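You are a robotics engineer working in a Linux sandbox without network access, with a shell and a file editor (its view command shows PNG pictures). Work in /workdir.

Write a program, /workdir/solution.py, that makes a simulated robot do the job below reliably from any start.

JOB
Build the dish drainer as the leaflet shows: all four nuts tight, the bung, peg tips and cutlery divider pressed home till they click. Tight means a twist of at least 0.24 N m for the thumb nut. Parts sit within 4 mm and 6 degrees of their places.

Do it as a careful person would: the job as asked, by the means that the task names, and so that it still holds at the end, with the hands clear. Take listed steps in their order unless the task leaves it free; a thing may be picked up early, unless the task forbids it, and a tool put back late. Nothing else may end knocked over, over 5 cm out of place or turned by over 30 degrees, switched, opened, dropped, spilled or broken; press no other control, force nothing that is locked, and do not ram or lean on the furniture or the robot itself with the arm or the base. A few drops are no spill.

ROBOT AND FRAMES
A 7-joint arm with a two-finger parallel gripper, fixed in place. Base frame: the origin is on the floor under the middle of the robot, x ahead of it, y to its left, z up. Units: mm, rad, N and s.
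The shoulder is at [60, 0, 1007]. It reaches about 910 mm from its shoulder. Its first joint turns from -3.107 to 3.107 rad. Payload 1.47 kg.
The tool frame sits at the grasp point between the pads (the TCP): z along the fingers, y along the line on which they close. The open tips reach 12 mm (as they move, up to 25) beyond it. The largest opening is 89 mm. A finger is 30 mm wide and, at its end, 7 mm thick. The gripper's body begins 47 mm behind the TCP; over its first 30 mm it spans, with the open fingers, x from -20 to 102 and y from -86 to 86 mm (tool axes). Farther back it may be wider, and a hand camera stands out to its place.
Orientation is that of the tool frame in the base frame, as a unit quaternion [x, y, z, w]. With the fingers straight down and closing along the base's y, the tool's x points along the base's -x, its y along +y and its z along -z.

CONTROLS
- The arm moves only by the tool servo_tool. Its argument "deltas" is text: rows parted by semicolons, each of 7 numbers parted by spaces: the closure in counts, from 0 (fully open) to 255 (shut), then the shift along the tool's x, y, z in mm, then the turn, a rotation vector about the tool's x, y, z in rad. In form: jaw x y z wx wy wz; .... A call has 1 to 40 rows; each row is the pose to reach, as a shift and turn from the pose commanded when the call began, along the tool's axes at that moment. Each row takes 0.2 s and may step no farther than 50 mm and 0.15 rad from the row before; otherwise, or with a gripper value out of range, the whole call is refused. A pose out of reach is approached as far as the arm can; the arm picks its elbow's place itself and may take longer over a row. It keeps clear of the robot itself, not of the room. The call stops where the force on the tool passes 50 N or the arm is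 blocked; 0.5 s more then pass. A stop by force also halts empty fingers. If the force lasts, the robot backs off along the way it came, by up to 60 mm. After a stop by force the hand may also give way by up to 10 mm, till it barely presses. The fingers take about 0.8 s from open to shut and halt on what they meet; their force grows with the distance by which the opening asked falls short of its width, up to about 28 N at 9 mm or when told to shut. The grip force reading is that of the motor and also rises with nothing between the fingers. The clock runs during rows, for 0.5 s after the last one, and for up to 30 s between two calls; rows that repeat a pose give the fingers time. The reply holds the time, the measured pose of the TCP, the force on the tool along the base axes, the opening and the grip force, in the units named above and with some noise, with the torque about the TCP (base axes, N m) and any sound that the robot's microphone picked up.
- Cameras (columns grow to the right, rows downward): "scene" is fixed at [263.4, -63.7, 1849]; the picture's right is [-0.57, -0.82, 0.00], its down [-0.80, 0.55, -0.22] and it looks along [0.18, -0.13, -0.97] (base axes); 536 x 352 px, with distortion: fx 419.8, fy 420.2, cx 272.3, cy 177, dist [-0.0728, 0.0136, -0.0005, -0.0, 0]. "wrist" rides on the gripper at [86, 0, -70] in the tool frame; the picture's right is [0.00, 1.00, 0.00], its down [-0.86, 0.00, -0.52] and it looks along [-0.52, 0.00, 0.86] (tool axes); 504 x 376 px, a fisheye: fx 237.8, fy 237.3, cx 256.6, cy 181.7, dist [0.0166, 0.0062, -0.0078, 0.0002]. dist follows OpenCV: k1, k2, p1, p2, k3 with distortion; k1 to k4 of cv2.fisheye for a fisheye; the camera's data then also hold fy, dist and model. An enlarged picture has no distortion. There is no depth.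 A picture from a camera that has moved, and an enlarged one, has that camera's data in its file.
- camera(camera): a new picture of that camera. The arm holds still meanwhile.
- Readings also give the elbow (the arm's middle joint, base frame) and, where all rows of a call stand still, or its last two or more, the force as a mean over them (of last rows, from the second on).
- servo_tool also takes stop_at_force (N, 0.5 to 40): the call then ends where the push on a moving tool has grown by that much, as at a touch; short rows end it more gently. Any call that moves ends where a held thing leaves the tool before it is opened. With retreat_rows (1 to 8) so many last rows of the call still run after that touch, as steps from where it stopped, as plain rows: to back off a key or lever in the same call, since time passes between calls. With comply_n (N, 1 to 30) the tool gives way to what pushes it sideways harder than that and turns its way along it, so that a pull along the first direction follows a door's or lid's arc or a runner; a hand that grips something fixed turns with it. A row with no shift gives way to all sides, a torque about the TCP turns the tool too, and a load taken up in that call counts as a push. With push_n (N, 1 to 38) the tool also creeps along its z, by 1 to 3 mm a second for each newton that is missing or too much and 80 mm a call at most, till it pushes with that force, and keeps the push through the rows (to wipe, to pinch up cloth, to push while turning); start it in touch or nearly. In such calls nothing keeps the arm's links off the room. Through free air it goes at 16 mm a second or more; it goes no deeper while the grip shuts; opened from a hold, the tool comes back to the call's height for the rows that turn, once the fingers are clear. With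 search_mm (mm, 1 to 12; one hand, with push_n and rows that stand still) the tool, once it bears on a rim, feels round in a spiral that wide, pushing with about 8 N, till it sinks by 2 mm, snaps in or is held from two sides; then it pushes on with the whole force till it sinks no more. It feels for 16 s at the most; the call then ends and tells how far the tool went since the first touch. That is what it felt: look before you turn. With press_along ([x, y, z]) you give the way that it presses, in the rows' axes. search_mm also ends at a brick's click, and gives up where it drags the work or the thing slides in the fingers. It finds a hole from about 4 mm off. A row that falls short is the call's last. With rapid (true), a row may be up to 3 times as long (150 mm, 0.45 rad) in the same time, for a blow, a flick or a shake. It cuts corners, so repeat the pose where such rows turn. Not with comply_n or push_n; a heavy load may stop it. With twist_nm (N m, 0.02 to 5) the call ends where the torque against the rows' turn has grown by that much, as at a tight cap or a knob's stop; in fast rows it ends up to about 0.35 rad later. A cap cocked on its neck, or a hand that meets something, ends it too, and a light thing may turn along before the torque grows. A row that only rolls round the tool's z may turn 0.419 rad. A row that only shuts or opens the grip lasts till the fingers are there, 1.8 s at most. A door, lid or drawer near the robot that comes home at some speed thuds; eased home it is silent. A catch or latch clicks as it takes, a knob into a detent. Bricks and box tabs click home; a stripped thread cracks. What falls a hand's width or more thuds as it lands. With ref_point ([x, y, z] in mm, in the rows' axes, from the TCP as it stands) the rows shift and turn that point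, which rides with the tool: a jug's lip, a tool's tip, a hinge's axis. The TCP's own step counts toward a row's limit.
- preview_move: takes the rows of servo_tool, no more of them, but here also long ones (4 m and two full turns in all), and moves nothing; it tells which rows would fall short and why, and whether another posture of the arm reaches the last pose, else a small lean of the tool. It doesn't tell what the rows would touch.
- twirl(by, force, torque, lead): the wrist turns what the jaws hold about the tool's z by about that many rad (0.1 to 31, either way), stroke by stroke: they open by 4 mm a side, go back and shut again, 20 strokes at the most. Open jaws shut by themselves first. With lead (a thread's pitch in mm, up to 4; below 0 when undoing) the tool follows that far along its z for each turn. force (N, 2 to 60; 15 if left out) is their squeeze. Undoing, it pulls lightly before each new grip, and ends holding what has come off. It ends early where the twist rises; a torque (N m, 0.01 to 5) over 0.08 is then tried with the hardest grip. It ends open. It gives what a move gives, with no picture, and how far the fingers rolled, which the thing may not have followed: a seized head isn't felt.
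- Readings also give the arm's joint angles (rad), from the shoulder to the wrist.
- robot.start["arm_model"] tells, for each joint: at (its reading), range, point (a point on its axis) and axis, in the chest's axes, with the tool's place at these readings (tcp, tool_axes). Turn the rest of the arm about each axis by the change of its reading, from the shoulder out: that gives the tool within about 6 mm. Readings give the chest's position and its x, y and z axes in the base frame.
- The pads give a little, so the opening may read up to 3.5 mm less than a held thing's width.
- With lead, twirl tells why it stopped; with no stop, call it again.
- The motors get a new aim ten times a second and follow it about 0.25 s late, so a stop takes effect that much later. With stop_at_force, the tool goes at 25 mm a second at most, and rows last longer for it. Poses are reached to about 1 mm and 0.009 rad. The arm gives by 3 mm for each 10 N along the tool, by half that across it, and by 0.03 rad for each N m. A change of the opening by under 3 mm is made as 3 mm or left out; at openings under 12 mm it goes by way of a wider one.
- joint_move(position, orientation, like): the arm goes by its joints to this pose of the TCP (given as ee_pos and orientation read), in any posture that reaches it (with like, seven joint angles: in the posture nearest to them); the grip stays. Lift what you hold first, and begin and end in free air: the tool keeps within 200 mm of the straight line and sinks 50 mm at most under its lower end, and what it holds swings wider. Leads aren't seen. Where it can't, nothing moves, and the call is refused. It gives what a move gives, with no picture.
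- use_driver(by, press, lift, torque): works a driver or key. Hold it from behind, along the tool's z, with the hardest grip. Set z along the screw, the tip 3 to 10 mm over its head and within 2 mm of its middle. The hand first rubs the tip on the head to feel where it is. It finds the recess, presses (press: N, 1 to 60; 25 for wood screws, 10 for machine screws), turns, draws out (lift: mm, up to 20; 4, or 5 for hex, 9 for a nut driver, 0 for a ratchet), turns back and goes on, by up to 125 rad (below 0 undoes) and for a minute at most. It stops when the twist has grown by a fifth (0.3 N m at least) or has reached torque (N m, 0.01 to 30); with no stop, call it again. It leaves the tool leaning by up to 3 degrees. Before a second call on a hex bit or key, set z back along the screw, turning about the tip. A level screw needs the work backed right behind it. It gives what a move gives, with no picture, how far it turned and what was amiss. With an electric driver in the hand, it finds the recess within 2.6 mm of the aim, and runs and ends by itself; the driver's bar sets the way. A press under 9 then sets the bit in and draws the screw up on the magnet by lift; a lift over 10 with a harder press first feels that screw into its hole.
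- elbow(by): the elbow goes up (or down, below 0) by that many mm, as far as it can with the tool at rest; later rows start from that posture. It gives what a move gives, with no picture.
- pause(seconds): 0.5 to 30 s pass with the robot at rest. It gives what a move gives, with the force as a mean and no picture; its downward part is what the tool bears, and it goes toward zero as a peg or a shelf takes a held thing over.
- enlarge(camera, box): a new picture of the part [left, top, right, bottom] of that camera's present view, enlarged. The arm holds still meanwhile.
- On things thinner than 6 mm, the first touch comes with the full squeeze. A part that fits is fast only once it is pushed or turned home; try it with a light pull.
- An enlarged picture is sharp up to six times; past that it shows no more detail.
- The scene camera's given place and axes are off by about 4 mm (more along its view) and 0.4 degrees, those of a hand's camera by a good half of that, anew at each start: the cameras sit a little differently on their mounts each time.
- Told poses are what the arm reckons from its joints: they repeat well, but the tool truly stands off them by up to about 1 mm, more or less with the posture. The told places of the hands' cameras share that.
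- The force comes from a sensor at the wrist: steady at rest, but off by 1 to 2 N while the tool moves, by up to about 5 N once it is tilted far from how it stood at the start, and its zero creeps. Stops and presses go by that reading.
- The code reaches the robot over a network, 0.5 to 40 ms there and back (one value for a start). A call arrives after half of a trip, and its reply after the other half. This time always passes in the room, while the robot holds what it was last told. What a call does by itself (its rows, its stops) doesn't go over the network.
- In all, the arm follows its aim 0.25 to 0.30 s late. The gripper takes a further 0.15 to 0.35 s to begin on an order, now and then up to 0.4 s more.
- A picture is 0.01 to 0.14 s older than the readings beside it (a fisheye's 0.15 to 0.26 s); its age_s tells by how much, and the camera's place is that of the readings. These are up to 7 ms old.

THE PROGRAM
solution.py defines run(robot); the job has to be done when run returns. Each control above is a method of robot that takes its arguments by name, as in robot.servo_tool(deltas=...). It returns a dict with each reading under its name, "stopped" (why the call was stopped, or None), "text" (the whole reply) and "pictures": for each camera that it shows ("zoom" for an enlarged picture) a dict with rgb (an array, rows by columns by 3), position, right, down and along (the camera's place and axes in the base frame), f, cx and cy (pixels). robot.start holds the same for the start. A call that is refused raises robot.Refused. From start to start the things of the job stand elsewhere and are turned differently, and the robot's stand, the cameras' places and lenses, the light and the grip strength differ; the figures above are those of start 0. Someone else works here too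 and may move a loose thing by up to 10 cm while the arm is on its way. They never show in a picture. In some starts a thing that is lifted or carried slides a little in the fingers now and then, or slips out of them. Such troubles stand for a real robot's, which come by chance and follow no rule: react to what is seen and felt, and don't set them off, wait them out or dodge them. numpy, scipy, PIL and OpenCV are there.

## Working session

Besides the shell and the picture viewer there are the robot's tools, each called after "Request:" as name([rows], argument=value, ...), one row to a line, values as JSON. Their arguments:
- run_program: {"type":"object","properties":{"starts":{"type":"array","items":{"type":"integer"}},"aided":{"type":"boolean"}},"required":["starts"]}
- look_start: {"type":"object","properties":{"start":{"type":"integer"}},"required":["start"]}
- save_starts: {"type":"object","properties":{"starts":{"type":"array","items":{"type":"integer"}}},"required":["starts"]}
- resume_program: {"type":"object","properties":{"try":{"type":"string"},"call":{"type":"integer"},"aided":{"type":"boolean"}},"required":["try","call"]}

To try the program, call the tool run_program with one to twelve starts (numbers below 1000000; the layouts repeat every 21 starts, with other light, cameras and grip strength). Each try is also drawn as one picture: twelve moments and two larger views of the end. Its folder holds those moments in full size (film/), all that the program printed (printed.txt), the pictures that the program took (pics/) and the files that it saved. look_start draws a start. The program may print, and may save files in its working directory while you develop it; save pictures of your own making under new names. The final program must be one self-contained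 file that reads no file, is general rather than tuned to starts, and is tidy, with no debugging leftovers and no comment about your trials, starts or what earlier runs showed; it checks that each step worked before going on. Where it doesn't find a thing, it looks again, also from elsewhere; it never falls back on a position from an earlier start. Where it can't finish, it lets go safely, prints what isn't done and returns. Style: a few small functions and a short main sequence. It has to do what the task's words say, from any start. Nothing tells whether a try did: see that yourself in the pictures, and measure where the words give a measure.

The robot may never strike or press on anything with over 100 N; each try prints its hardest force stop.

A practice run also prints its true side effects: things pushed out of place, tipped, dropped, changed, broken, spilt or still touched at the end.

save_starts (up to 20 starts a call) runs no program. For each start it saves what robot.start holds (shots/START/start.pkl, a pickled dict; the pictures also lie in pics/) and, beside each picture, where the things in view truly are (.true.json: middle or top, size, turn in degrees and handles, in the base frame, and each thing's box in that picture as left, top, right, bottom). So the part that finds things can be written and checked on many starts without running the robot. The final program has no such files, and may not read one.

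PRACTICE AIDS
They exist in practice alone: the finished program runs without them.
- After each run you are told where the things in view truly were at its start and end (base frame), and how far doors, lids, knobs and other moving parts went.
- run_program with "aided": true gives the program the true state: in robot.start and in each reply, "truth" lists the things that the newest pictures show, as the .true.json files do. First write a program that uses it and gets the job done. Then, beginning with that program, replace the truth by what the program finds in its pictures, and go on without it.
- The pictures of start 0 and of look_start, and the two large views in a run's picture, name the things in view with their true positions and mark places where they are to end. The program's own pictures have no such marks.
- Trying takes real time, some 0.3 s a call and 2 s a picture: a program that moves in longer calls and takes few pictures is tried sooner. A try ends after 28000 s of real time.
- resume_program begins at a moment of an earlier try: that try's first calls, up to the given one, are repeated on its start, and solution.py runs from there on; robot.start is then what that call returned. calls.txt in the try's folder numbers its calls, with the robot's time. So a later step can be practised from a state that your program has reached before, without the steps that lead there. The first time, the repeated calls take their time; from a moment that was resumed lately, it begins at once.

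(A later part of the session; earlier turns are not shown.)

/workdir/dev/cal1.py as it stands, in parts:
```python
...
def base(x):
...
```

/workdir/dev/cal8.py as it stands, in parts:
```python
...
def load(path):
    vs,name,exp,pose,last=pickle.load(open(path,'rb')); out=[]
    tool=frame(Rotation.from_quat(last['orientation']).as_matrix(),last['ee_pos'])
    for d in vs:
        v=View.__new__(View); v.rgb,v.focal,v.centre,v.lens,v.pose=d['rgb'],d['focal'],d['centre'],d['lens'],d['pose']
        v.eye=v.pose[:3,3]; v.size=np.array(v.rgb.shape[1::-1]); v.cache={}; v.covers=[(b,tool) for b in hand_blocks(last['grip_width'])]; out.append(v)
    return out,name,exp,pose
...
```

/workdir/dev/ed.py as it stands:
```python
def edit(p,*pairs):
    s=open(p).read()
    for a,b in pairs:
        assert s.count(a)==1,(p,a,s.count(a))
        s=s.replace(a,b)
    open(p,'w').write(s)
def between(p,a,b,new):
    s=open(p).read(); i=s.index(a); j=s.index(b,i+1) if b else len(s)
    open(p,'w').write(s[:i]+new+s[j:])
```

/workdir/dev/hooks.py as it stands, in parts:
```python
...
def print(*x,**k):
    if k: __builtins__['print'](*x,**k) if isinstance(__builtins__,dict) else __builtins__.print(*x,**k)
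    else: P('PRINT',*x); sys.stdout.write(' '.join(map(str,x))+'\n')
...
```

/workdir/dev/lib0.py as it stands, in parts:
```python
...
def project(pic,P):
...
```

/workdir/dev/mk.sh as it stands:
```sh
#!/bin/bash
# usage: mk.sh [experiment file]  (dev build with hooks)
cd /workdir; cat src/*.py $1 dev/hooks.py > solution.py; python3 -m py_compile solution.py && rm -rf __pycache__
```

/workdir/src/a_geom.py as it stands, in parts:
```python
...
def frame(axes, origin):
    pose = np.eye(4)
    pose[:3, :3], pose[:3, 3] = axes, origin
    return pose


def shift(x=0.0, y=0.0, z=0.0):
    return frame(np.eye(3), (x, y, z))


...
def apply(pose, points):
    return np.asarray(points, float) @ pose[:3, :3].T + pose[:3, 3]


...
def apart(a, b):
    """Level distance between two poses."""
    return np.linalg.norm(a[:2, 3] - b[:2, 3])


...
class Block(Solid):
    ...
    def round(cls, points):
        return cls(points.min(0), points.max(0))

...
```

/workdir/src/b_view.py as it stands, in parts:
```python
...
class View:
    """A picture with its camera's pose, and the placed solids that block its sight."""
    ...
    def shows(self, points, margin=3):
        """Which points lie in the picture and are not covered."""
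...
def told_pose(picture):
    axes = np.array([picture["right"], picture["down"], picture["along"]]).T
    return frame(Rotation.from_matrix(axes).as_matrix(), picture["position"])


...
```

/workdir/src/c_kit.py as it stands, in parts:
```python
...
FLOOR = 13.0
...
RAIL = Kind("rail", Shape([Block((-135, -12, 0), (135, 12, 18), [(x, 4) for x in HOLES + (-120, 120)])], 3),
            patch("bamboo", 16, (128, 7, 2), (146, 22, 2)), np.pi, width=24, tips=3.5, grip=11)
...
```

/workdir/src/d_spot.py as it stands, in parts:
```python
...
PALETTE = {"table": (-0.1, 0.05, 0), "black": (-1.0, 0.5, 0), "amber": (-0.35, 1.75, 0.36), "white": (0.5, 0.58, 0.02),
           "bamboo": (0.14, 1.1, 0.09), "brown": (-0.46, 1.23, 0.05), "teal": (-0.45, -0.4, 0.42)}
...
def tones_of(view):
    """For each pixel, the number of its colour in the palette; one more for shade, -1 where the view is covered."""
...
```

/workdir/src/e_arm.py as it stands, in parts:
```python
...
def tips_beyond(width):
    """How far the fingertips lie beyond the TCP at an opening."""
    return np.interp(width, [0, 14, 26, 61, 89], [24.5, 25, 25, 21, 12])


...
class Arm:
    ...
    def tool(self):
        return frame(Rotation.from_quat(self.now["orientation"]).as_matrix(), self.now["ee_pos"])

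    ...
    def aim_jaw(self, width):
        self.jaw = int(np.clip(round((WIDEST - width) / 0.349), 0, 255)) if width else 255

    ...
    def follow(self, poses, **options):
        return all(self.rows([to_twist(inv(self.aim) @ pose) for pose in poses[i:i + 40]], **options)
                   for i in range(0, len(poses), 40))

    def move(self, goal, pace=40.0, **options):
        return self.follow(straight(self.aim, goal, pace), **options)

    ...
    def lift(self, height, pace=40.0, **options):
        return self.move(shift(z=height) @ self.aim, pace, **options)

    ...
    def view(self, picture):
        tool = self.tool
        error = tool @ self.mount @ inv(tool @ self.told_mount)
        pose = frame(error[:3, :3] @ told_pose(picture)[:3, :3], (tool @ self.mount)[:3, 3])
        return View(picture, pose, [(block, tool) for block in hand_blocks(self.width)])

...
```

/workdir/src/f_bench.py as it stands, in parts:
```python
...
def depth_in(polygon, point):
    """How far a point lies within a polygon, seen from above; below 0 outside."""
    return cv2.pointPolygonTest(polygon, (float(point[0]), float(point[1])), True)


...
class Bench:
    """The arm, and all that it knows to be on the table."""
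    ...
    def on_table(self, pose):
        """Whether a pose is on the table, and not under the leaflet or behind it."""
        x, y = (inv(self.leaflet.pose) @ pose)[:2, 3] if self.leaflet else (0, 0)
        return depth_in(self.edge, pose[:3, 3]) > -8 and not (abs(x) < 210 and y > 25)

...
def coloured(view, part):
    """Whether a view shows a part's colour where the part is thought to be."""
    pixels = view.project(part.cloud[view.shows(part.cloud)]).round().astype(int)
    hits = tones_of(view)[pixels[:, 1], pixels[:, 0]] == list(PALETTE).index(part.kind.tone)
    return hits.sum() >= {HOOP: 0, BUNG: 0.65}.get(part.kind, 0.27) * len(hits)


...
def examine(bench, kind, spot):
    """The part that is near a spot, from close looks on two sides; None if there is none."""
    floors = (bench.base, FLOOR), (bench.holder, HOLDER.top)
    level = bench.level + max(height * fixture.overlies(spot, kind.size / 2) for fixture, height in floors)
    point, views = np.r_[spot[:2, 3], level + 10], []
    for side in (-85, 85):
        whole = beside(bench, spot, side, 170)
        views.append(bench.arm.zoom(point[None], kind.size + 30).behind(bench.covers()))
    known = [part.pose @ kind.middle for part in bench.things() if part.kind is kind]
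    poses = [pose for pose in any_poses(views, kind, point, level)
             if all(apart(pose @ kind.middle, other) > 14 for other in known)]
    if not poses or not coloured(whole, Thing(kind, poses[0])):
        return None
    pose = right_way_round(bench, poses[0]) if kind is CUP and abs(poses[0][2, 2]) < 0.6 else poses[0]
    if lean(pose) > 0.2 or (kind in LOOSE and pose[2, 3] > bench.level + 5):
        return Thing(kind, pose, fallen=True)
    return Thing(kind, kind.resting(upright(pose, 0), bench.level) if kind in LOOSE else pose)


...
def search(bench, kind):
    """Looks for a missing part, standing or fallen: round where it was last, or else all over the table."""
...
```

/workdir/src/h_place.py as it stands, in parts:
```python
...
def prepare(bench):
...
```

```bash
cd /workdir && sed -n 396,500p src/f_bench.py; sed -n 1,244p src/e_arm.py
```

```text
def restock(bench, kind):
    """Looks in the holder for parts of a kind that are not accounted for."""
    views = refind(bench, bench.holder)
    for part in [Thing(kind, bench.holder.pose @ slot) for suited, slot in SLOTS if suited is kind]:
        known = any(apart(part.pose, other.pose) < 15 for other in bench.loose)
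        if bench.lacking(kind) and not known and confirm(bench, views, part, 0.35):
            bench.loose.append(part)


def search(bench, kind):
    """Looks for a missing part, standing or fallen: round where it was last, or else all over the table."""
    near, bench.lost = bench.lost, None
    if kind not in LOOSE:
        restock(bench, kind)
        if not bench.lacking(kind):
            return
    views = sweep(bench) if near is None else around(bench, near)
    take_stock(bench, views, table_middle(bench), 800)
    if not bench.lacking(kind):
        return
    alike = [thing for thing in bench.things() if thing.kind.tone == kind.tone or thing is bench.leaflet]
    covers = [(solid, at) for thing in alike for solid, at in thing.solids if not isinstance(solid, Wire)]
    spots = Survey([view.behind(covers) for view in views], table_middle(bench), 800).patches(kind)
    spots = [spot for spot in spots if bench.on_table(spot) and not any(thing.overlies(spot) for thing in alike)
             and abs(bearing(spot[:3, 3])) < 1.9 and apart(spot, shift(*SHOULDER)) < 950]
    for spot in sorted(spots, key=lambda spot: apart(spot, bench.base.pose if near is None else near))[:5]:
        part = examine(bench, kind, spot)
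        if part:
            return bench.loose.append(part)


def relocate(bench, fixture, pose):
    """Sets the base or the holder at a pose, level on the table, with what stands in it."""
    pose = shift(*pose[:2, 3], bench.level) @ turn(z=heading(pose))
    for part in bench.loose:
        if fixture is bench.holder and fixture.overlies(part.pose):
            part.pose = pose @ inv(fixture.pose) @ part.pose
    fixture.pose = pose


def sight_fixture(bench, fixture, view):
    """Corrects the pose of the base or the holder from a view; False if it is not there."""
    score, pose = fit([view.behind(bench.covers(fixture))], fixture.kind.shape, fixture.pose,
                      (8, 8, 2, 0.004, 0.004, 0.03), 10)
    if score > 0.45:
        relocate(bench, fixture, pose)
    return score > 0.45


def refind(bench, fixture):
    """Finds the base or the holder after it has been moved; gives the views of it."""
    views = [view.behind(solid for thing in bench.carried() for solid in thing.solids)
             for view in around(bench, fixture.pose)]
    for pose in Survey(views, fixture.pose[:3, 3], 320).find(fixture.kind):
        spin = wrap(heading(pose) - heading(fixture.pose), fixture.kind.period)
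        relocate(bench, fixture, shift(*pose[:3, 3]) @ turn(z=heading(fixture.pose) + spin))
        return views
    raise Trouble(f"the {fixture.kind.name} is not to be seen")


def calibrate(bench):
    """Finds how the camera sits on the hand, from views of the base on all sides and a touch on its floor."""
    arm, base = bench.arm, bench.base
    marks = BASE.shape.cloud[::25]
    sights = []
    bench.unwind()
    for wrist in (2.4, 0.8, -0.8, -2.4):
        polar = to_polar(base.pose @ shift(z=SAFE + 25) @ downward(0))
        bench.travel(from_polar(np.r_[polar[:3], wrist, 0, 0, 0]) @ shift(-35), 0)
        view = arm.look()
        score, pose = fit([view], BASE.shape, base.pose, (20, 20, 15, 0.02, 0.02, 0.1), 22,
                          guesses=[shift(z=z) @ base.pose for z in range(-16, 17, 4)])
        if score < 0.45:
            raise Trouble("the base is not where it was seen")
        seen = marks[view.shows(apply(pose, marks))]
        sights.append((view, seen, view.project(apply(pose, seen))))

    def misfit(x):
        pose = shift(*x[:3]) @ base.pose @ turn(z=x[3])
        gaps = [view.project(apply(view.pose @ inv(from_twist(x[4:])) @ inv(view.pose) @ pose, seen)) - pixels
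                for view, seen, pixels in sights]
        return np.r_[np.concatenate(gaps).ravel(), x[4:] / (3, 3, 3, 0.005, 0.005, 0.005)]

    x = least_squares(misfit, np.zeros(10)).x
    if np.std(misfit(x)) > 1:
        raise Trouble("the views of the base do not agree")
    base.pose = shift(*x[:3]) @ base.pose @ turn(z=x[3])
    spot = frame(arm.tool[:3, :3], apply(base.pose, (-50, -10, FLOOR + tips_beyond(0))))
    arm.move(shift(z=22) @ spot)
    if arm.move(shift(z=-22) @ spot, 1.5, stop_at_force=4):
        raise Trouble("the fingers did not meet the floor of the base")
    arm.rest()
    error = arm.tool[2, 3] - spot[2, 3]
    if abs(error) > 17:
        raise Trouble("the floor of the base is not where it was seen")
    arm.mount = shift(z=-error) @ arm.mount @ from_twist(x[4:])
    bench.level = base.pose[2, 3] + error
    rise = shift(z=bench.level - bench.holder.pose[2, 3])
    for thing in bench.things(base):
        thing.pose = rise @ thing.pose
    base.pose[2, 3] = bench.level


# ---------------------------------------------------------------- the arm

SHOULDER = np.array([60.0, 0.0, 1007.0])
WIDEST = 88.8
PALM = [Block((-38, -65, -130), (38, 65, -62)), Block((0, -42, -62), (38, 42, -49))]
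CAMERA = Block((20, -18, -250), (108, 18, -60))
PITCHES = (0, 0.15, 0.3, 0.45, 0.6, 0.75, 0.9, 1.05, -0.15, -0.3, -0.45, -0.55)
YAWS = np.arange(24) * np.pi / 12


class Trouble(Exception):
    """A step did not work."""


def tips_beyond(width):
    """How far the fingertips lie beyond the TCP at an opening."""
    return np.interp(width, [0, 14, 26, 61, 89], [24.5, 25, 25, 21, 12])


def hand_blocks(width):
    """The fingers, knuckles and palm in the tool frame."""
    tip, inner = tips_beyond(width), width / 2
    parts = [(15, 7, tip - 50, tip), (10, 14, tip - 50, tip - 8), (20, 42, -85, tip - 46)]
    return [Block((-x, side * inner, low), (x, side * (inner + thick), high))
            for side in (1, -1) for x, thick, low, high in parts] + PALM


def downward(yaw, pitch=0.0, roll=0.0):
    """Fingers down, the camera's side toward yaw; a pitch leans the fingers toward that side."""
    return turn(z=yaw) @ turn(x=np.pi) @ turn(y=pitch) @ turn(x=roll)


def bearing(point):
    return np.arctan2(point[1] - SHOULDER[1], point[0] - SHOULDER[0])


def to_polar(tool):
    """A tool pose as bearing, radius, height, the wrist's turn, and its lean."""
    azimuth, yaw = bearing(tool[:3, 3]), heading(tool)
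    return np.r_[azimuth, apart(tool, shift(*SHOULDER)), tool[2, 3], wrap(azimuth - yaw),
                 to_twist(inv(downward(yaw)) @ tool)[3:]]


def from_polar(polar):
    azimuth, radius, z, wrist = polar[:4]
    place = shift(SHOULDER[0] + radius * np.cos(azimuth), SHOULDER[1] + radius * np.sin(azimuth), z)
    return place @ downward(azimuth - wrist) @ turn(*polar[4:])


def wrist_of(tool):
    """The arm's last two bends for a pose: behind the hand, and at the end of the forearm."""
    flange, axis = apply(tool, (0, 0, -247)), tool[:3, 2]
    inward = SHOULDER - flange
    return flange, flange + 76 * unit(inward - axis * (inward @ axis))


def forearm(tool):
    """Points on the middle line of the wrist and the forearm, which are about 55 mm thick round it."""
    flange, wrist = wrist_of(tool)
    return np.r_[[apply(tool, (0, 0, -170)), flange],
                 wrist + np.outer((0, 70, 140, 210), unit(SHOULDER + 200 * UP - wrist))]


def stretch(tool):
    """The distance from shoulder to wrist that a pose needs; the arm has 140 to 650 mm."""
    return np.linalg.norm(wrist_of(tool)[1] - SHOULDER)


def recline(tool):
    """How far the upper arm leans back for a pose; beyond 0.75 rad the arm meets the robot's body."""
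    wrist, needed = wrist_of(tool)[1] - SHOULDER, stretch(tool)
    corner = np.arccos(np.clip((298 ** 2 + needed ** 2 - 351 ** 2) / (2 * 298 * needed), -1, 1))
    return np.arcsin(wrist[2] / needed) + corner - 1.394


def within_reach(tool, limit=625):
    """The pose, moved toward or away from the robot as far as it takes to be reached."""
    polar = to_polar(tool)
    while recline(from_polar(polar)) > 0.68 or stretch(from_polar(polar)) < 153:
        polar[1] += 5
    while stretch(from_polar(polar)) > limit and polar[1] > 300:
        polar[1] -= 5
    return from_polar(polar)


def polar_change(start, goal, wrist):
    """Where a move begins, and its change, which keeps the wrist off its stop."""
    begin = to_polar(start)
    begin[3] = wrist + wrap(begin[3] - wrist)
    return begin, to_polar(goal) - begin


def arc(start, goal, wrist, pace=42.0):
    """Poses from start to goal that swing round the robot."""
    begin, change = polar_change(start, goal, wrist)
    length = np.linalg.norm([change[0] * (begin[1] + max(change[1], 0)), change[1], change[2]])
    angle = np.linalg.norm(np.r_[change[0] - change[3], change[4:]])
    count = int(np.ceil(max(length / pace, angle / 0.125, 0.01)))
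    return [within_reach(from_polar(begin + change * share), 640) for share in np.arange(1, count + 1) / count]


def route(start, corners, goal, wrist, pace):
    """Poses from start to goal that pass over some corners."""
    begin, change = polar_change(start, goal, wrist)
    path = np.array([start[:3, 3], *corners, goal[:3, 3]])[:, :2]
    run = np.r_[0, np.cumsum(np.linalg.norm(np.diff(path, axis=0), axis=1) + 0.01)]
    poses = []
    for share in np.linspace(0, 1, 2 + int((run[-1] + 100 * np.linalg.norm(change[3:])) / pace)):
        place = shift(*(np.interp(share * run[-1], run, column) for column in path.T))
        poses.append(from_polar(np.r_[bearing(place[:3, 3]), apart(place, shift(*SHOULDER)),
                                      (begin + change * share)[2:]]))
    return poses


def straight(start, goal, pace):
    """Poses that lead straight from start to goal, by pace mm at most."""
    twist = to_twist(inv(start) @ goal)
    count = int(np.ceil(max(np.linalg.norm(twist[:3]) / pace, np.linalg.norm(twist[3:]) / 0.12, 0.01)))
    return [start @ from_twist(twist * (i + 1) / count) for i in range(count)]


def plumb(height, goal):
    """Poses from a height straight down or up to a goal, as nearly in line with it as the arm reaches."""
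    drop = height - goal[2, 3]
    return [within_reach(shift(z=z) @ goal, 640) for z in np.linspace(drop, 0, 2 + int(abs(drop) / 28))[1:-1]] + [goal]


class Arm:
    """The robot, with its latest readings and the place of its hand camera."""

    def __init__(self, robot):
        self.robot, self.now, self.jaw, self.still = robot, robot.start, 0, True
        self.lens = robot.start["pictures"]["wrist"]
        self.told_mount = self.mount = inv(self.tool) @ told_pose(self.lens)
        self.sounds = []
        self.aim = self.tool  # the pose last commanded, which the tool only reaches to about 1 mm

    @property
    def tool(self):
        return frame(Rotation.from_quat(self.now["orientation"]).as_matrix(), self.now["ee_pos"])

    @property
    def width(self):
        return self.now["grip_width"]

    @property
    def fingertips(self):
        return self.tool @ shift(z=tips_beyond(self.width))

    @property
    def joints(self):
        return self.now["joint angles"]

    def call(self, name, **arguments):
        try:
            self.now = getattr(self.robot, name)(**arguments)
        except self.robot.Refused as reason:
            raise Trouble(f"{name} was refused: {reason}") from reason
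        self.still = name == "pause"
        self.sounds += re.findall(r"heard: (\w+)", self.now["text"])
        astray = name != "servo_tool" and differ(self.aim, self.tool, 2, 0.015)
        if self.halted or astray or "push_n" in arguments:
            self.aim = self.tool
        elif self.still:
            self.aim = self.aim @ from_twist(0.3 * to_twist(inv(self.aim) @ self.tool))
        return self.now

    @property
    def halted(self):
        return bool(self.now["stopped"]) or "out of reach" in self.now["text"]

    def rest(self):
        if not self.still:
            self.call("pause", seconds=0.5)

    def aim_jaw(self, width):
        self.jaw = int(np.clip(round((WIDEST - width) / 0.349), 0, 255)) if width else 255

    def rows(self, twists, **options):
        """Runs rows from the pose last commanded; False if the arm stopped or fell short."""
        deltas = ";".join(f"{self.jaw} " + " ".join(f"{value:.4f}" for value in twist) for twist in twists)
        self.aim = self.aim @ from_twist(twists[-1])
        self.call("servo_tool", deltas=deltas, **options)
        return not self.halted

    def follow(self, poses, **options):
        return all(self.rows([to_twist(inv(self.aim) @ pose) for pose in poses[i:i + 40]], **options)
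                   for i in range(0, len(poses), 40))

    def move(self, goal, pace=40.0, **options):
        return self.follow(straight(self.aim, goal, pace), **options)

    def settle(self, goal):
        """Goes to a pose and takes out what is left, in the steps of 1 mm and half a degree that the arm makes."""
        self.move(goal)
        off = np.round(goal[:2, 3] - self.tool[:2, 3])
        spin = np.radians(0.5 * np.round(np.degrees(wrap(heading(goal) - heading(self.tool))) / 0.5))
        if (off.any() or spin) and not self.halted:
            self.move(frame((turn(z=spin) @ goal)[:3, :3], goal[:3, 3] + np.r_[off, 0]))

    def lift(self, height, pace=40.0, **options):
        return self.move(shift(z=height) @ self.aim, pace, **options)

    def roll(self, angle, pace=0.41, lead=0.0, **options):
        """Turns the hand about its own axis, following a thread of this lead."""
        count = max(1, int(np.ceil(abs(angle) / pace)))
        twist = np.array([0, 0, lead * angle / (2 * np.pi), 0, 0, angle])
        return self.rows([twist * (i + 1) / count for i in range(count)], **options)

    def swing(self, goal, posture):
        """Goes to a pose by the joints, in about this posture; False if the arm finds no way."""
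        try:
            self.call("joint_move", position=goal[:3, 3].tolist(), like=posture,
                      orientation=Rotation.from_matrix(goal[:3, :3]).as_quat().tolist())
        except Trouble:
            return False
        return True

    def grip(self, width):
        self.aim_jaw(width)
        self.rows([np.zeros(6)])

    def view(self, picture):
        tool = self.tool
        error = tool @ self.mount @ inv(tool @ self.told_mount)
        pose = frame(error[:3, :3] @ told_pose(picture)[:3, :3], (tool @ self.mount)[:3, 3])
        return View(picture, pose, [(block, tool) for block in hand_blocks(self.width)])

    def look(self):
        self.rest()
        return self.view(self.robot.camera(camera="wrist")["pictures"]["wrist"])

    def zoom(self, points, margin=8.0):
        """An enlarged picture of some points and of margin mm round them."""
        self.rest()
        whole = View(self.lens, self.tool @ self.mount)
        pixels = np.clip(whole.project(points), 0, whole.size)
        low, high = pixels.min(0), pixels.max(0)
        side = int(np.clip((high - low).max() + 2 * margin * whole.scale(points.mean(0)), 84, 300))
        corner = np.clip((low + high - side) / 2, 0, whole.size - side).astype(int)
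        box = [int(value) for value in np.r_[corner, corner + side]]
        return self.view(self.robot.enlarge(camera="wrist", box=box)["pictures"]["zoom"])
```

```bash
cd /workdir && grep -h "stops so far" runs/0[3-5]*/out.txt | grep "passed its limit" | cut -c1-250 | head -20; echo; grep -H "{'stop_at_force': 4}" runs/05[1258]*/out.txt | grep "servo 30" | sed -E 's/.*start([0-9]+).*> (.*) T .* w ([0-9.]+) .*stopped in row ([0-9]+):(.{0,70}).*/\1 \2 w\3 row\4 \5/' | head -50; echo; grep -H "COLOUR rail" -A1 runs/0[3-5]*/out.txt | grep -o "start[0-9]*\|COLOUR.*\|EXAMINE.*" | paste -sd' ' | sed 's/start[0-9]* COLOUR/\nCOLOUR/g' | cut -c1-150
```

```text
[36 72]    servo 11 0 -44.8 233 124 -0.141 0.0001 0.258  > 853.2 -164.0 1009.9 F -0.4 0.6 1.2 T -0.03 w 88.8 J-0.2,0.9,0.0,0.9,0.0,0.8,-0.0 stops so far: 1, the hardest at 62 N stopped in row 11: the force on the tool passed its limit at 62 N (the re
[26 57]    servo 30 255 0.0484 -0.244 44 -0 0 -0 {'stop_at_force': 4} > 451.4 -140.3 777.6 F 0.2 0.4 0.8 T 0.0 w 0.0 J-0.8,0.2,0.4,2.4,-0.2,0.5,-2.2 stops so far: 1, the hardest at 50 N stopped in row 18: the force on the tool passed its limit at 50 
[30 62]    servo 30 255 -0.0849 -0.154 44 -0 0 0 {'stop_at_force': 4} > 488.9 -66.9 777.9 F 0.8 0.9 2.0 T 0.01 w 9.4 J-0.3,0.2,0.2,2.4,-0.1,0.5,-2.2 stops so far: 1, the hardest at 50 N stopped in row 16: the force on the tool passed its limit at 50 

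101 443.3 -136.1 777.3 F -0.6 0.0 1.0 w0.0 row23  the force on the tool changed by as much as was asked; the commanded 
105 528.5 -137.1 777.4 F -0.5 0.5 0.5 w0.0 row17  the force on the tool changed by as much as was asked; the commanded 
106 387.4 339.0 777.2 F -0.2 -0.1 0.6 w0.0 row18  the force on the tool changed by as much as was asked; the commanded 
107 517.3 -103.5 777.5 F 0.2 0.3 1.0 w0.0 row13  the force on the tool changed by as much as was asked; the commanded 
108 464.7 473.5 777.1 F 0.2 0.0 0.5 w0.0 row16  the force on the tool changed by as much as was asked; the commanded 
109 374.5 354.1 777.4 F 0.2 -0.3 0.1 w0.0 row16  the force on the tool changed by as much as was asked; the commanded 
110 495.3 330.1 777.5 F 0.0 0.0 0.6 w0.0 row19  the force on the tool changed by as much as was asked; the commanded 
111 494.1 286.2 778.0 F -0.6 0.2 0.3 w0.0 row19  the force on the tool changed by as much as was asked; the commanded 
112 370.3 389.6 777.2 F 0.1 -0.4 0.5 w0.0 row15  the force on the tool changed by as much as was asked; the commanded 
113 448.1 -132.9 777.2 F -0.1 -0.2 1.0 w0.0 row16  the force on the tool changed by as much as was asked; the commanded 
114 485.3 351.5 777.5 F -0.2 -0.2 0.5 w0.0 row18  the force on the tool changed by as much as was asked; the commanded 
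115 451.4 -140.3 777.6 F 0.2 0.4 0.8 w0.0 row18  the force on the tool passed its limit at 50 N (the readings are from
116 488.5 -66.8 777.2 F -0.1 -0.1 0.9 w0.0 row14  the force on the tool changed by as much as was asked; the commanded 
117 436.8 444.9 778.9 F -0.3 0.0 -0.1 w0.0 row19  the force on the tool changed by as much as was asked; the commanded 
118 423.2 364.0 777.5 F 0.1 -0.1 0.3 w0.0 row15  the force on the tool changed by as much as was asked; the commanded 
119 414.0 344.5 777.8 F -0.1 -0.1 0.5 w0.0 row16  the force on the tool changed by as much as was asked; the commanded 
120 523.2 -52.7 777.3 F -0.2 0.2 0.6 w0.0 row17  the force on the tool changed by as much as was asked; the commanded 
121 435.0 394.2 777.3 F -0.2 0.0 0.7 w0.0 row19  the force on the tool changed by as much as was asked; the commanded 
122 443.7 -136.1 777.4 F -0.2 0.2 0.6 w0.0 row15  the force on the tool changed by as much as was asked; the commanded 
123 557.6 44.4 777.3 F -0.2 0.2 0.9 w0.0 row16  the force on the tool changed by as much as was asked; the commanded 
124 477.8 18.8 777.4 F -0.1 -0.1 0.6 w0.0 row16  the force on the tool changed by as much as was asked; the commanded 
125 463.7 5.7 777.6 F -0.1 0.3 0.1 w0.0 row18  the force on the tool changed by as much as was asked; the commanded 
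126 528.5 -137.4 776.7 F 0.5 -0.4 0.3 w0.0 row17  the force on the tool changed by as much as was asked; the commanded 
127 388.5 338.4 777.1 F 0.2 -0.1 -0.3 w0.0 row19  the force on the tool changed by as much as was asked; the commanded 
128 517.6 -103.5 778.4 F -0.7 0.6 1.0 w0.0 row18  the force on the tool changed by as much as was asked; the commanded 
129 465.4 472.6 777.3 F -0.1 -0.7 0.7 w0.0 row19  the force on the tool changed by as much as was asked; the commanded 
130 374.2 354.3 777.5 F 0.0 -0.3 0.6 w0.0 row16  the force on the tool changed by as much as was asked; the commanded 
131 494.7 330.1 777.4 F -0.4 -0.3 0.6 w0.0 row19  the force on the tool changed by as much as was asked; the commanded 
132 494.1 285.3 777.3 F -0.4 0.2 0.7 w0.0 row18  the force on the tool changed by as much as was asked; the commanded 
133 370.8 390.0 777.5 F -0.3 0.2 0.7 w0.0 row14  the force on the tool changed by as much as was asked; the commanded 
134 448.4 -132.0 777.6 F -0.3 0.3 0.5 w0.0 row14  the force on the tool changed by as much as was asked; the commanded 
135 486.6 351.1 777.3 F 0.0 -0.5 0.6 w0.0 row19  the force on the tool changed by as much as was asked; the commanded 
136 451.2 -140.2 777.4 F 0.0 -0.4 0.0 w0.0 row15  the force on the tool changed by as much as was asked; the commanded 
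137 488.6 -66.5 777.3 F -0.1 -0.1 0.5 w0.0 row19  the force on the tool changed by as much as was asked; the commanded 
138 436.0 445.8 777.8 F -0.4 -0.7 0.9 w0.0 row19  the force on the tool changed by as much as was asked; the commanded 
139 422.8 361.5 777.4 F 0.1 0.0 0.7 w0.0 row13  the force on the tool changed by as much as was asked; the commanded 
152 494.8 329.6 777.4 F -0.6 -0.1 1.1 w0.0 row21  the force on the tool changed by as much as was asked; the commanded 
153 493.4 286.2 777.6 F 0.1 -0.3 0.4 w0.0 row21  the force on the tool changed by as much as was asked; the commanded 
154 370.6 389.6 777.7 F -0.2 -0.3 0.4 w0.0 row15  the force on the tool changed by as much as was asked; the commanded 
155 447.6 -131.7 777.4 F -0.3 0.2 0.3 w0.0 row19  the force on the tool changed by as much as was asked; the commanded 
156 486.6 349.9 777.5 F -0.2 0.0 0.5 w0.0 row20  the force on the tool changed by as much as was asked; the commanded 
157 450.9 -140.0 777.2 F -0.2 0.0 0.7 w0.0 row18  the force on the tool changed by as much as was asked; the commanded 
158 488.9 -66.9 777.9 F 0.8 0.9 2.0 w9.4 row16  the force on the tool passed its limit at 50 N (the readings are from
159 435.5 444.9 777.7 F -0.6 0.0 1.0 w0.0 row15  the force on the tool changed by as much as was asked; the commanded 
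160 422.1 363.2 777.3 F -0.5 0.1 0.6 w0.0 row19  the force on the tool changed by as much as was asked; the commanded 
161 414.6 344.7 777.6 F -0.1 0.0 0.6 w0.0 row18  the force on the tool changed by as much as was asked; the commanded 
162 523.9 -54.3 777.8 F -0.6 0.1 0.4 w0.0 row19  the force on the tool changed by as much as was asked; the commanded 
163 434.9 393.7 777.2 F -0.4 0.1 0.7 w0.0 row19  the force on the tool changed by as much as was asked; the commanded 


COLOUR rail 0.71 of 232 start125 EXAMINE rail [553. 174.] (array([575.3, 172.3, 740.1]), 'lean 0', False) 25.5s ('0.95', [117, 118]) 
COLOUR rail 0.27 of 232 start162 EXAMINE rail [437. -25.] None 23.4s ('0.76', [168, 169]) 
COLOUR rail 0.00 of 214 start162 EXAMINE rail [258. 142.] None 23.3s ('0.65', [364, 365]) 
COLOUR rail 0.31 of 205 start162 EXAMINE rail [258. 164.] (array([229.1, 252.9, 753.1]), 'lean 89', True) 23.7s ('0.61', [462, 463]) 
COLOUR rail 0.09 of 191 start162 EXAMINE rail [360.  50.] None 23.1s ('0.85', [570, 571]) 
COLOUR rail 0.17 of 193 start162 EXAMINE rail [370.  20.] None 23.6s ('0.78', [668, 669]) 
COLOUR rail 0.43 of 232 start162 EXAMINE rail [478. -64.] (array([435.9, -15.7, 772.1]), 'lean 91', True) 23.2s ('0.74', [766, 767])
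```

```bash
cd /workdir && cat dev/x7.py | head -20; cat > dev/x8.py <<'E'

def run(robot):
    bench=Bench(robot); prepare(bench); arm=bench.arm; rng=np.random.default_rng(1); tally={}
    R=arm.tool[:3,:3]
    for i in range(40):
        for tag,pace,width in (('fast',1.5,0),('slow',0.6,0),('open',1.5,14)):
            spot=frame(R,apply(bench.base.pose,(-50+rng.uniform(-8,8),-10+rng.uniform(-8,8),FLOOR+tips_beyond(width))))
            arm.aim_jaw(width); arm.follow([shift(z=6)@arm.aim]+[shift(z=rng.uniform(8,10))@spot]*3)
            arm.move(shift(z=-8)@spot,pace,stop_at_force=4)
            hard='passed its limit' in arm.now['text']
            tally.setdefault(tag,[]).append((hard,arm.tool[2,3]-spot[2,3]))
            if hard: print(tag,re.search(r'limit at \d+',arm.now['text']).group(0),arm.width)
    for tag,r in tally.items():
        r=np.array(r); print(tag,'hard',int(r[:,0].sum()),'of',len(r),'z %.2f +- %.2f'%(r[:,1].mean(),r[:,1].std()))
    arm.lift(120)
E
bash dev/mk.sh dev/x8.py; ls runs/058_start162/pics | sed -n 40,75p | paste -sd' '; cat runs/058_start162/pics/$(ls runs/058_start162/pics | grep wrist.json | sed -n 20p) | head -c 600
```

```text
def run(robot):
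    b=LOAD(robot,'/workdir/runs/046_start92/state_448.pkl'); a=b.arm; a.aim=a.tool; a.jaw=255
    step=PLAN[9]; b.base.pose=shift(0.3,-0.6)@b.base.pose
    seat=shift(0.5,-0.8)@b.base.pose@step.seat
    b.held=Thing(HOOP,inv(a.tool)@shift(z=22)@seat); b.taken=Thing(HOOP,b.holder.pose)
    P('tool',a.tool[:3,3],to_polar(a.tool)[3:]*57.3)
    sight_held(b); sight_held(b); sight_held(b)
    seat=sight_seat(b,step,seat)
    P('HELD',to_twist(inv(turn(x=np.pi))@b.held.pose)[:3],np.degrees(to_twist(b.held.pose@turn(x=np.pi))[3:]),'seat',seat[:3,3],np.degrees(heading(seat)))
    P('err',to_twist(inv(seat)@a.tool@b.held.pose)*[1,1,1,57,57,57])
    SNAP(a.zoom(apply(seat,[(45,0,18),(45,0,40)]),8),[(HOOP.shape,a.tool@b.held.pose),(step.host,seat)],'near foot')
    t0=np.array(a.now['torque'])
    for k in range(4):
        a.lift(-2.5,1); a.rest()
        P('height %.1f'%(inv(seat)@a.tool@b.held.pose)[2,3],'torque in seat axes',(np.array(a.now['torque'])-t0)@seat[:3,:3],'F',np.array(a.now['force'])@seat[:3,:3])
        if a.now['force'][2]>5: break
    SNAP(a.zoom(apply(seat,[(45,0,18),(45,0,40)]),8),[],'near foot')
067_wrist.png 070_wrist.json 070_wrist.png 074_wrist.json 074_wrist.png 083_wrist.json 083_wrist.png 086_zoom.json 086_zoom.png 096_wrist.json 096_wrist.png 099_zoom.json 099_zoom.png 100_zoom.json 100_zoom.png 111_zoom.json 111_zoom.png 116_wrist.json 116_wrist.png 119_wrist.json 119_wrist.png 127_wrist.json 127_wrist.png 131_wrist.json 131_wrist.png 134_wrist.json 134_wrist.png 140_wrist.json 140_wrist.png 144_wrist.json 144_wrist.png 151_wrist.json 151_wrist.png 154_wrist.json 154_wrist.png 162_wrist.json
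{"position": [585.3, -72.4, 959.5], "right": [0.5567, -0.8306, -0.0014], "down": [-0.7112, -0.4776, 0.5159], "along": [-0.4292, -0.2862, -0.8567], "f": 237.8, "cx": 256.6, "cy": 181.7, "fy": 237.3, "dist": [0.0166, 0.0062, -0.0078, 0.0002], "model": "fisheye", "age_s": 0.226}
```

Request:
run_program(starts=[158,115,152,160])

```text
start 158: the program ran to its end; ended at 587 s after 272 calls; force stops 2, the hardest at 50 N; side effects: none; picture: runs/059_start158/film.png
truly, at the start (base frame, mm): dish drainer base middle [499.0, -117.0, 761.0], turned -90.0 degrees; bamboo rail middle [544.0, 107.0, 749.0], turned -178.0 degrees; bamboo rail middle [311.0, 274.0, 749.0], turned 92.0 degrees; plate hoop middle [451.0, -423.0, 795.0], turned -96.0 degrees; plate hoop middle [447.0, -459.0, 795.0], turned -96.0 degrees; plate hoop middle [444.0, -495.0, 795.0], turned -96.0 degrees; plate hoop middle [441.0, -526.0, 795.0], turned -96.0 degrees; plate hoop middle [437.0, -567.0, 795.0], turned -96.0 degrees; glass peg middle [549.0, -443.0, 801.0], turned -96.0 degrees; glass peg middle [544.0, -502.0, 801.0], turned -96.0 degrees; glass peg middle [538.0, -562.0, 801.0], turned -96.0 degrees; cutlery cup middle [416.0, 211.0, 790.0], turned -5.0 degrees; drain bung middle [329.0, -185.0, 753.0], turned 169.0 degrees; thumb nut middle [303.0, -45.0, 748.0], turned 43.0 degrees; thumb nut middle [314.0, -367.0, 748.0], turned 133.0 degrees; thumb nut middle [414.0, -313.0, 748.0], turned -122.0 degrees
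truly, at the end (base frame, mm): dish drainer base middle [499.0, -117.0, 761.0], turned -90.0 degrees; bamboo rail middle [544.0, 107.0, 749.0], turned -178.0 degrees; bamboo rail middle [311.0, 274.0, 749.0], turned 92.0 degrees; plate hoop middle [451.0, -423.0, 795.0], turned -96.0 degrees; plate hoop middle [447.0, -459.0, 795.0], turned -96.0 degrees; plate hoop middle [444.0, -495.0, 795.0], turned -96.0 degrees; plate hoop middle [441.0, -526.0, 795.0], turned -96.0 degrees; plate hoop middle [437.0, -567.0, 795.0], turned -96.0 degrees; glass peg middle [549.0, -443.0, 801.0], turned -96.0 degrees; glass peg middle [544.0, -502.0, 801.0], turned -96.0 degrees; glass peg middle [538.0, -562.0, 801.0], turned -96.0 degrees; cutlery cup middle [416.0, 211.0, 790.0], turned -5.0 degrees; drain bung middle [329.0, -185.0, 753.0], turned 169.0 degrees; thumb nut middle [303.0, -45.0, 748.0], turned 43.0 degrees; thumb nut middle [314.0, -367.0, 748.0], turned 133.0 degrees; thumb nut middle [414.0, -313.0, 748.0], turned -122.0 degrees
open limit at 50 14.0
open limit at 50 14.0
fast hard 0 of 40 z -0.22 +- 0.11
slow hard 0 of 40 z -0.24 +- 0.11
open hard 2 of 40 z 0.18 +- 0.12

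start 115: the program ran to its end; ended at 603 s after 288 calls; force stops 1, the hardest at 50 N; side effects: none; picture: runs/059_start115/film.png
truly, at the start (base frame, mm): dish drainer base middle [463.0, -190.0, 761.0], turned -87.0 degrees; bamboo rail middle [481.0, 3.0, 749.0], turned -1.0 degrees; bamboo rail middle [477.0, 107.0, 749.0], turned -6.0 degrees; plate hoop middle [393.0, -461.0, 795.0], turned -87.0 degrees; plate hoop middle [394.0, -497.0, 795.0], turned -87.0 degrees; plate hoop middle [396.0, -533.0, 795.0], turned -87.0 degrees; plate hoop middle [398.0, -564.0, 795.0], turned -87.0 degrees; plate hoop middle [400.0, -605.0, 795.0], turned -87.0 degrees; glass peg middle [493.0, -466.0, 801.0], turned -87.0 degrees; glass peg middle [496.0, -526.0, 801.0], turned -87.0 degrees; glass peg middle [499.0, -585.0, 801.0], turned -87.0 degrees; cutlery cup middle [423.0, 203.0, 790.0], turned -143.0 degrees; drain bung middle [397.0, -665.0, 753.0], turned -26.0 degrees; thumb nut middle [281.0, -165.0, 748.0], turned -163.0 degrees; thumb nut middle [300.0, -386.0, 748.0], turned -49.0 degrees; thumb nut middle [280.0, -60.0, 748.0], turned 33.0 degrees
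truly, at the end (base frame, mm): dish drainer base middle [463.0, -190.0, 761.0], turned -87.0 degrees; bamboo rail middle [481.0, 3.0, 749.0], turned -1.0 degrees; bamboo rail middle [477.0, 107.0, 749.0], turned -6.0 degrees; plate hoop middle [393.0, -461.0, 795.0], turned -87.0 degrees; plate hoop middle [394.0, -497.0, 795.0], turned -87.0 degrees; plate hoop middle [396.0, -533.0, 795.0], turned -87.0 degrees; plate hoop middle [398.0, -564.0, 795.0], turned -87.0 degrees; plate hoop middle [400.0, -605.0, 795.0], turned -87.0 degrees; glass peg middle [493.0, -466.0, 801.0], turned -87.0 degrees; glass peg middle [496.0, -526.0, 801.0], turned -87.0 degrees; glass peg middle [499.0, -585.0, 801.0], turned -87.0 degrees; cutlery cup middle [423.0, 203.0, 790.0], turned -143.0 degrees; drain bung middle [397.0, -665.0, 753.0], turned -26.0 degrees; thumb nut middle [281.0, -165.0, 748.0], turned -163.0 degrees; thumb nut middle [300.0, -386.0, 748.0], turned -49.0 degrees; thumb nut middle [280.0, -60.0, 748.0], turned 33.0 degrees
fast limit at 50 0.0
fast hard 1 of 40 z -0.04 +- 0.12
slow hard 0 of 40 z -0.02 +- 0.15
open hard 0 of 40 z 0.35 +- 0.11

start 152: the program ran to its end; ended at 595 s after 270 calls; force stops 0; side effects: none; picture: runs/059_start152/film.png
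truly, at the start (base frame, mm): dish drainer base middle [534.0, 296.0, 761.0], turned -52.0 degrees; bamboo rail middle [308.0, 372.0, 749.0], turned 52.0 degrees; bamboo rail middle [269.0, 431.0, 749.0], turned 46.0 degrees; plate hoop middle [618.0, 64.0, 795.0], turned -49.0 degrees; plate hoop middle [642.0, 37.0, 795.0], turned -49.0 degrees; plate hoop middle [665.0, 9.0, 795.0], turned -49.0 degrees; plate hoop middle [686.0, -14.0, 795.0], turned -49.0 degrees; plate hoop middle [712.0, -45.0, 795.0], turned -49.0 degrees; glass peg middle [700.0, 122.0, 801.0], turned -49.0 degrees; glass peg middle [739.0, 76.0, 801.0], turned -49.0 degrees; glass peg middle [779.0, 31.0, 801.0], turned -49.0 degrees; cutlery cup middle [327.0, 584.0, 790.0], turned -145.0 degrees; drain bung middle [463.0, 73.0, 753.0], turned -95.0 degrees; thumb nut middle [176.0, 435.0, 748.0], turned -132.0 degrees; thumb nut middle [393.0, 163.0, 748.0], turned -83.0 degrees; thumb nut middle [574.0, -64.0, 748.0], turned -113.0 degrees
truly, at the end (base frame, mm): dish drainer base middle [534.0, 296.0, 761.0], turned -52.0 degrees; bamboo rail middle [308.0, 372.0, 749.0], turned 52.0 degrees; bamboo rail middle [269.0, 431.0, 749.0], turned 46.0 degrees; plate hoop middle [618.0, 64.0, 795.0], turned -49.0 degrees; plate hoop middle [642.0, 37.0, 795.0], turned -49.0 degrees; plate hoop middle [665.0, 9.0, 795.0], turned -49.0 degrees; plate hoop middle [686.0, -14.0, 795.0], turned -49.0 degrees; plate hoop middle [712.0, -45.0, 795.0], turned -49.0 degrees; glass peg middle [700.0, 122.0, 801.0], turned -49.0 degrees; glass peg middle [739.0, 76.0, 801.0], turned -49.0 degrees; glass peg middle [779.0, 31.0, 801.0], turned -49.0 degrees; cutlery cup middle [327.0, 584.0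, 790.0], turned -145.0 degrees; drain bung middle [463.0, 73.0, 753.0], turned -95.0 degrees; thumb nut middle [393.0, 163.0, 748.0], turned -83.0 degrees; thumb nut middle [574.0, -64.0, 748.0], turned -113.0 degrees; thumb nut middle [292.0, 263.0, 748.0], turned 47.0 degrees
fast hard 0 of 40 z 0.07 +- 0.10
slow hard 0 of 40 z 0.09 +- 0.09
open hard 0 of 40 z 0.47 +- 0.11

start 160: the program ran to its end; ended at 650 s after 309 calls; force stops 0; side effects: none; picture: runs/059_start160/film.png
truly, at the start (base frame, mm): dish drainer base middle [466.0, 335.0, 761.0], turned -45.0 degrees; bamboo rail middle [317.0, 470.0, 749.0], turned 47.0 degrees; bamboo rail middle [230.0, 529.0, 749.0], turned 35.0 degrees; plate hoop middle [615.0, 109.0, 795.0], turned -52.0 degrees; plate hoop middle [638.0, 81.0, 795.0], turned -52.0 degrees; plate hoop middle [660.0, 53.0, 795.0], turned -52.0 degrees; plate hoop middle [679.0, 28.0, 795.0], turned -52.0 degrees; plate hoop middle [705.0, -4.0, 795.0], turned -52.0 degrees; glass peg middle [700.0, 164.0, 801.0], turned -52.0 degrees; glass peg middle [737.0, 117.0, 801.0], turned -52.0 degrees; glass peg middle [774.0, 69.0, 801.0], turned -52.0 degrees; cutlery cup middle [190.0, 629.0, 790.0], turned -149.0 degrees; drain bung middle [363.0, 121.0, 753.0], turned -159.0 degrees; thumb nut middle [536.0, 126.0, 748.0], turned -54.0 degrees; thumb nut middle [313.0, 166.0, 748.0], turned -66.0 degrees; thumb nut middle [305.0, 232.0, 748.0], turned 73.0 degrees
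truly, at the end (base frame, mm): dish drainer base middle [466.0, 335.0, 761.0], turned -45.0 degrees; bamboo rail middle [317.0, 470.0, 749.0], turned 47.0 degrees; bamboo rail middle [230.0, 529.0, 749.0], turned 35.0 degrees; plate hoop middle [615.0, 109.0, 795.0], turned -52.0 degrees; plate hoop middle [638.0, 81.0, 795.0], turned -52.0 degrees; plate hoop middle [660.0, 53.0, 795.0], turned -52.0 degrees; plate hoop middle [679.0, 28.0, 795.0], turned -52.0 degrees; plate hoop middle [705.0, -4.0, 795.0], turned -52.0 degrees; glass peg middle [700.0, 164.0, 801.0], turned -52.0 degrees; glass peg middle [737.0, 117.0, 801.0], turned -52.0 degrees; glass peg middle [774.0, 69.0, 801.0], turned -52.0 degrees; cutlery cup middle [190.0, 629.0, 790.0], turned -149.0 degrees; drain bung middle [363.0, 121.0, 753.0], turned -159.0 degrees; thumb nut middle [536.0, 126.0, 748.0], turned -54.0 degrees; thumb nut middle [313.0, 166.0, 748.0], turned -66.0 degrees; thumb nut middle [305.0, 232.0, 748.0], turned 73.0 degrees
fast hard 0 of 40 z -0.14 +- 0.12
slow hard 0 of 40 z -0.13 +- 0.11
open hard 0 of 40 z 0.24 +- 0.12
```

```bash
cd /workdir && cat > dev/col2.py <<'E'
import sys,json; sys.argv=['x']; __name__='m'
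exec(open('dev/cal8.py').read())
from PIL import Image
names=list(PALETTE)+['shade']
for f in sorted(glob.glob('runs/0[3-5]*/out.txt')):
    d=f[:-7]
    for l in open(f):
        m=re.search(r"EXAMINE rail (\[.*?\]) (.*?) [\d.]+s \('(\S+)', \[(\d+)",l)
        if not m: continue
        try: views,_,_,pose=load(d+'fits/%03d.pkl'%int(m.group(4)))
        except Exception as e: continue
        js=[(np.linalg.norm(np.array(json.load(open(j))['position'])-views[1].eye),j) for j in glob.glob(d+'pics/*_wrist.json')]
        if not js: continue
        j=min(js)[1]; p=json.load(open(j)); p['rgb']=np.array(Image.open(j[:-4]+'png').convert('RGB'))
        v=View(p,frame(told_pose(p)[:3,:3],views[1].eye),views[1].covers); T=tones_of(v); out=[]
        for cloud in (RAIL.shape.cloud, RAIL.shape.cloud*(1,0.5,0.5)+(0,0,4.5), RAIL.shape.cloud*(1,0.3,0.3)+(0,0,6.3)):
            c=apply(pose,cloud); px=v.project(c[v.shows(c)]).round().astype(int); t=T[px[:,1],px[:,0]]
            out.append(' '.join('%s %.2f'%(names[k],(t==k).mean()) for k in range(8) if (t==k).mean()>0.09))
        print(d[5:],m.group(3),m.group(2)[-22:],'%.0f'%min(js)[0],'|',' | '.join(out))
E
python dev/col2.py
```

```text
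052_start125/ 0.95 .1]), 'lean 0', False) 1 | bamboo 0.71 brown 0.12 shade 0.09 | bamboo 0.89 | bamboo 0.87 brown 0.10
058_start162/ 0.76 None 4 | bamboo 0.24 brown 0.65 shade 0.09 | bamboo 0.40 brown 0.60 | bamboo 0.53 brown 0.47
058_start162/ -0.07 None 4 | table 0.47 bamboo 0.42 | table 0.49 white 0.10 bamboo 0.38 | table 0.49 white 0.10 bamboo 0.40
058_start162/ 0.65 None 5 | table 0.73 white 0.24 | table 1.00 | table 1.00
058_start162/ 0.61 .1]), 'lean 89', True) 5 | table 0.20 white 0.28 bamboo 0.31 shade 0.15 | bamboo 0.76 shade 0.16 | bamboo 0.74 shade 0.18
058_start162/ 0.85 None 5 | bamboo 0.09 brown 0.77 shade 0.12 | brown 0.90 | bamboo 0.14 brown 0.86
058_start162/ 0.78 None 5 | bamboo 0.18 brown 0.70 shade 0.10 | bamboo 0.21 brown 0.79 | bamboo 0.28 brown 0.72
058_start162/ 0.74 .1]), 'lean 91', True) 5 | bamboo 0.41 brown 0.50 | bamboo 0.63 brown 0.37 | bamboo 0.84 brown 0.16
```

```bash
cd /workdir && grep -H "COLOUR" -A1 runs/0[3-5]*/out.txt | grep -o "start[0-9]*\|COLOUR.*\|EXAMINE.*" | paste -sd' ' | sed 's/start[0-9]* COLOUR/\nCOLOUR/g' | sed -E 's/\(array.*\), / /; s/[0-9.]+s \(/(/' | grep -v "COLOUR rail" | awk '{$4="";$5="";$7="";$8="";print}' | sort | cut -c1-110 | head -90
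```

```text
       
COLOUR bung 0.26   start107   [ 606. -173.] None ('0.50', [203, 204])
COLOUR bung 0.39   start107   [ 602. -100.] None ('0.36', [297, 298])
COLOUR hoop 0.12   start149   [654. 194.] 'lean 87', True) ('0.80', [225, 226])
COLOUR nut 0.89   start120   [ 454. -221.] 'lean 18', True) ('0.81', [171, 172])
COLOUR tip 0.92   start136   [ 309. -212.] 'lean 88', True) ('0.77', [269, 270])
```

```bash
cd /workdir && python - <<'E'
exec(open('dev/ed.py').read())
edit('src/f_bench.py',
('''    """Whether a view shows a part's colour where the part is thought to be."""
    pixels = view.project(part.cloud[view.shows(part.cloud)]).round().astype(int)
    hits = tones_of(view)[pixels[:, 1], pixels[:, 0]] == list(PALETTE).index(part.kind.tone)
''','''    """Whether a view shows a part's colour where the part is thought to be; bamboo in the shade looks brown."""
    pixels = view.project(part.cloud[view.shows(part.cloud)]).round().astype(int)
    tones = ("bamboo", "brown") if part.kind.tone == "bamboo" else (part.kind.tone,)
    hits = np.isin(tones_of(view)[pixels[:, 1], pixels[:, 0]], [list(PALETTE).index(tone) for tone in tones])
'''),
('''             if all(apart(pose @ kind.middle, other) > 14 for other in known)]''',
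'''             if bench.on_table(pose @ kind.middle) and all(apart(pose @ kind.middle, other) > 14 for other in known)]'''),
('''spot, 1.5, stop_at_force=4)''','''spot, 0.6, stop_at_force=4)'''))
E
awk 'length>120' src/*.py; python - <<'E'
import sys; sys.argv=['x']; __name__='m'
exec(open('dev/cal8.py').read())
d=pickle.load(open(sorted(glob.glob('runs/058_start162/state_*'),key=lambda f:int(f.split('_')[-1][:-4]))[2],'rb')); print(d['call'])
for n in (168,364,462,766):
    p=load('runs/058_start162/fits/%03d.pkl'%n)[3]; print(n,depth_in(d['edge'],(p@RAIL.middle)[:3,3]))
E
sed -n '/^\[16[3-9] /p' runs/058_start162/out.txt | cut -c1-150; grep -n STATE runs/058_start162/out.txt | head -5; grep -n "^16[4-7]\b" runs/058_start162/calls.txt | cut -c1-100; head -3 runs/058_start162/calls.txt | cut -c1-120
```

```text
150
168 174.11791928252535
364 4.821136474609375
462 -15.868205382718408
766 174.196209868087
[163 237]    pause {'seconds': 0.5} > 421.2 98.2 793.0 F 0.3 -0.2 -1.1 T 0.01 w 23.9 J-0.1,0.0,0.4,2.6,-0.0,0.5,0.3
[164 237]    fit sight_held RAIL [67] 0.94 at [421.65  98.15 763.91] d [ 0.44 -0.05 -0.19] [ 0.02 -0.22  0.09] 0.0s
[164 237]    fit sight_held RAIL [68] 0.94 at [421.21  98.16 763.43] d [ 0.   -0.04 -0.67] [ 0.03 -0.    0.1 ] 0.0s
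[164 237]    fit sight_held RAIL [69] 0.94 at [421.59  98.15 763.77] d [ 0.38 -0.05 -0.33] [ 0.03 -0.22  0.09] 0.2s
[164 237]    WAY rail corners 1 n 19 z [23, 27, 35, 46, 57, 57, 58, 58, 58, 58, 58, 58, 58, 58, 58, 58, 58, 58, 64] 64
[165 242]    servo 18 255 40.3 210 -40.6 0.0082 -0.0069 1.45  > 454.4 -43.5 827.8 F 0.2 0.2 -0.3 T 0.01 w 0.0 J-0.3,-0.0,0.2,2.5,0.0,0.7,0.9 stopped i
[166 244]    pause {'seconds': 0.5} > 454.4 -43.5 827.8 F 0.2 0.1 -0.3 T 0.01 w 0.0 J-0.3,-0.0,0.2,2.5,0.0,0.7,0.9
[166 244] PRINT trying again: the rail slipped out of the fingers
[167 244]    servo 2 255 -0.587 -0.102 -62.5 -0 -0 -0  > 453.7 -42.8 889.9 F 0.0 -0.4 -0.6 T 0.01 w 0.0 J-0.3,-0.1,0.2,2.4,0.0,0.9,0.9
[168 246]    servo 7 0 -21.5 112 -150 0.0188 0.0706 -0.73  > 348.4 -85.0 1040.0 F 0.2 -0.1 -0.4 T 0.0 w 88.8 J-0.2,-0.7,-0.0,2.4,-0.0,1.3,0.0
[169 247]    pause {'seconds': 0.5} > 348.2 -85.0 1039.8 F 0.1 -0.1 -0.3 T 0.01 w 88.8 J-0.2,-0.7,-0.0,2.4,-0.0,1.3,0.0
54:[65 121] STATE step 0 bung
90:[94 161] STATE step 1 rail
167:[150 222] STATE step 2 rail
1043:[333 648] STATE step 3 nut
1110:[392 732] STATE step 4 nut
164:164 237.1 s camera
165:165 242.5 s servo_tool
166:166 243.5 s pause
167:167 244.5 s servo_tool
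1 4.6 s servo_tool
2 5.6 s pause
3 5.6 s camera
```

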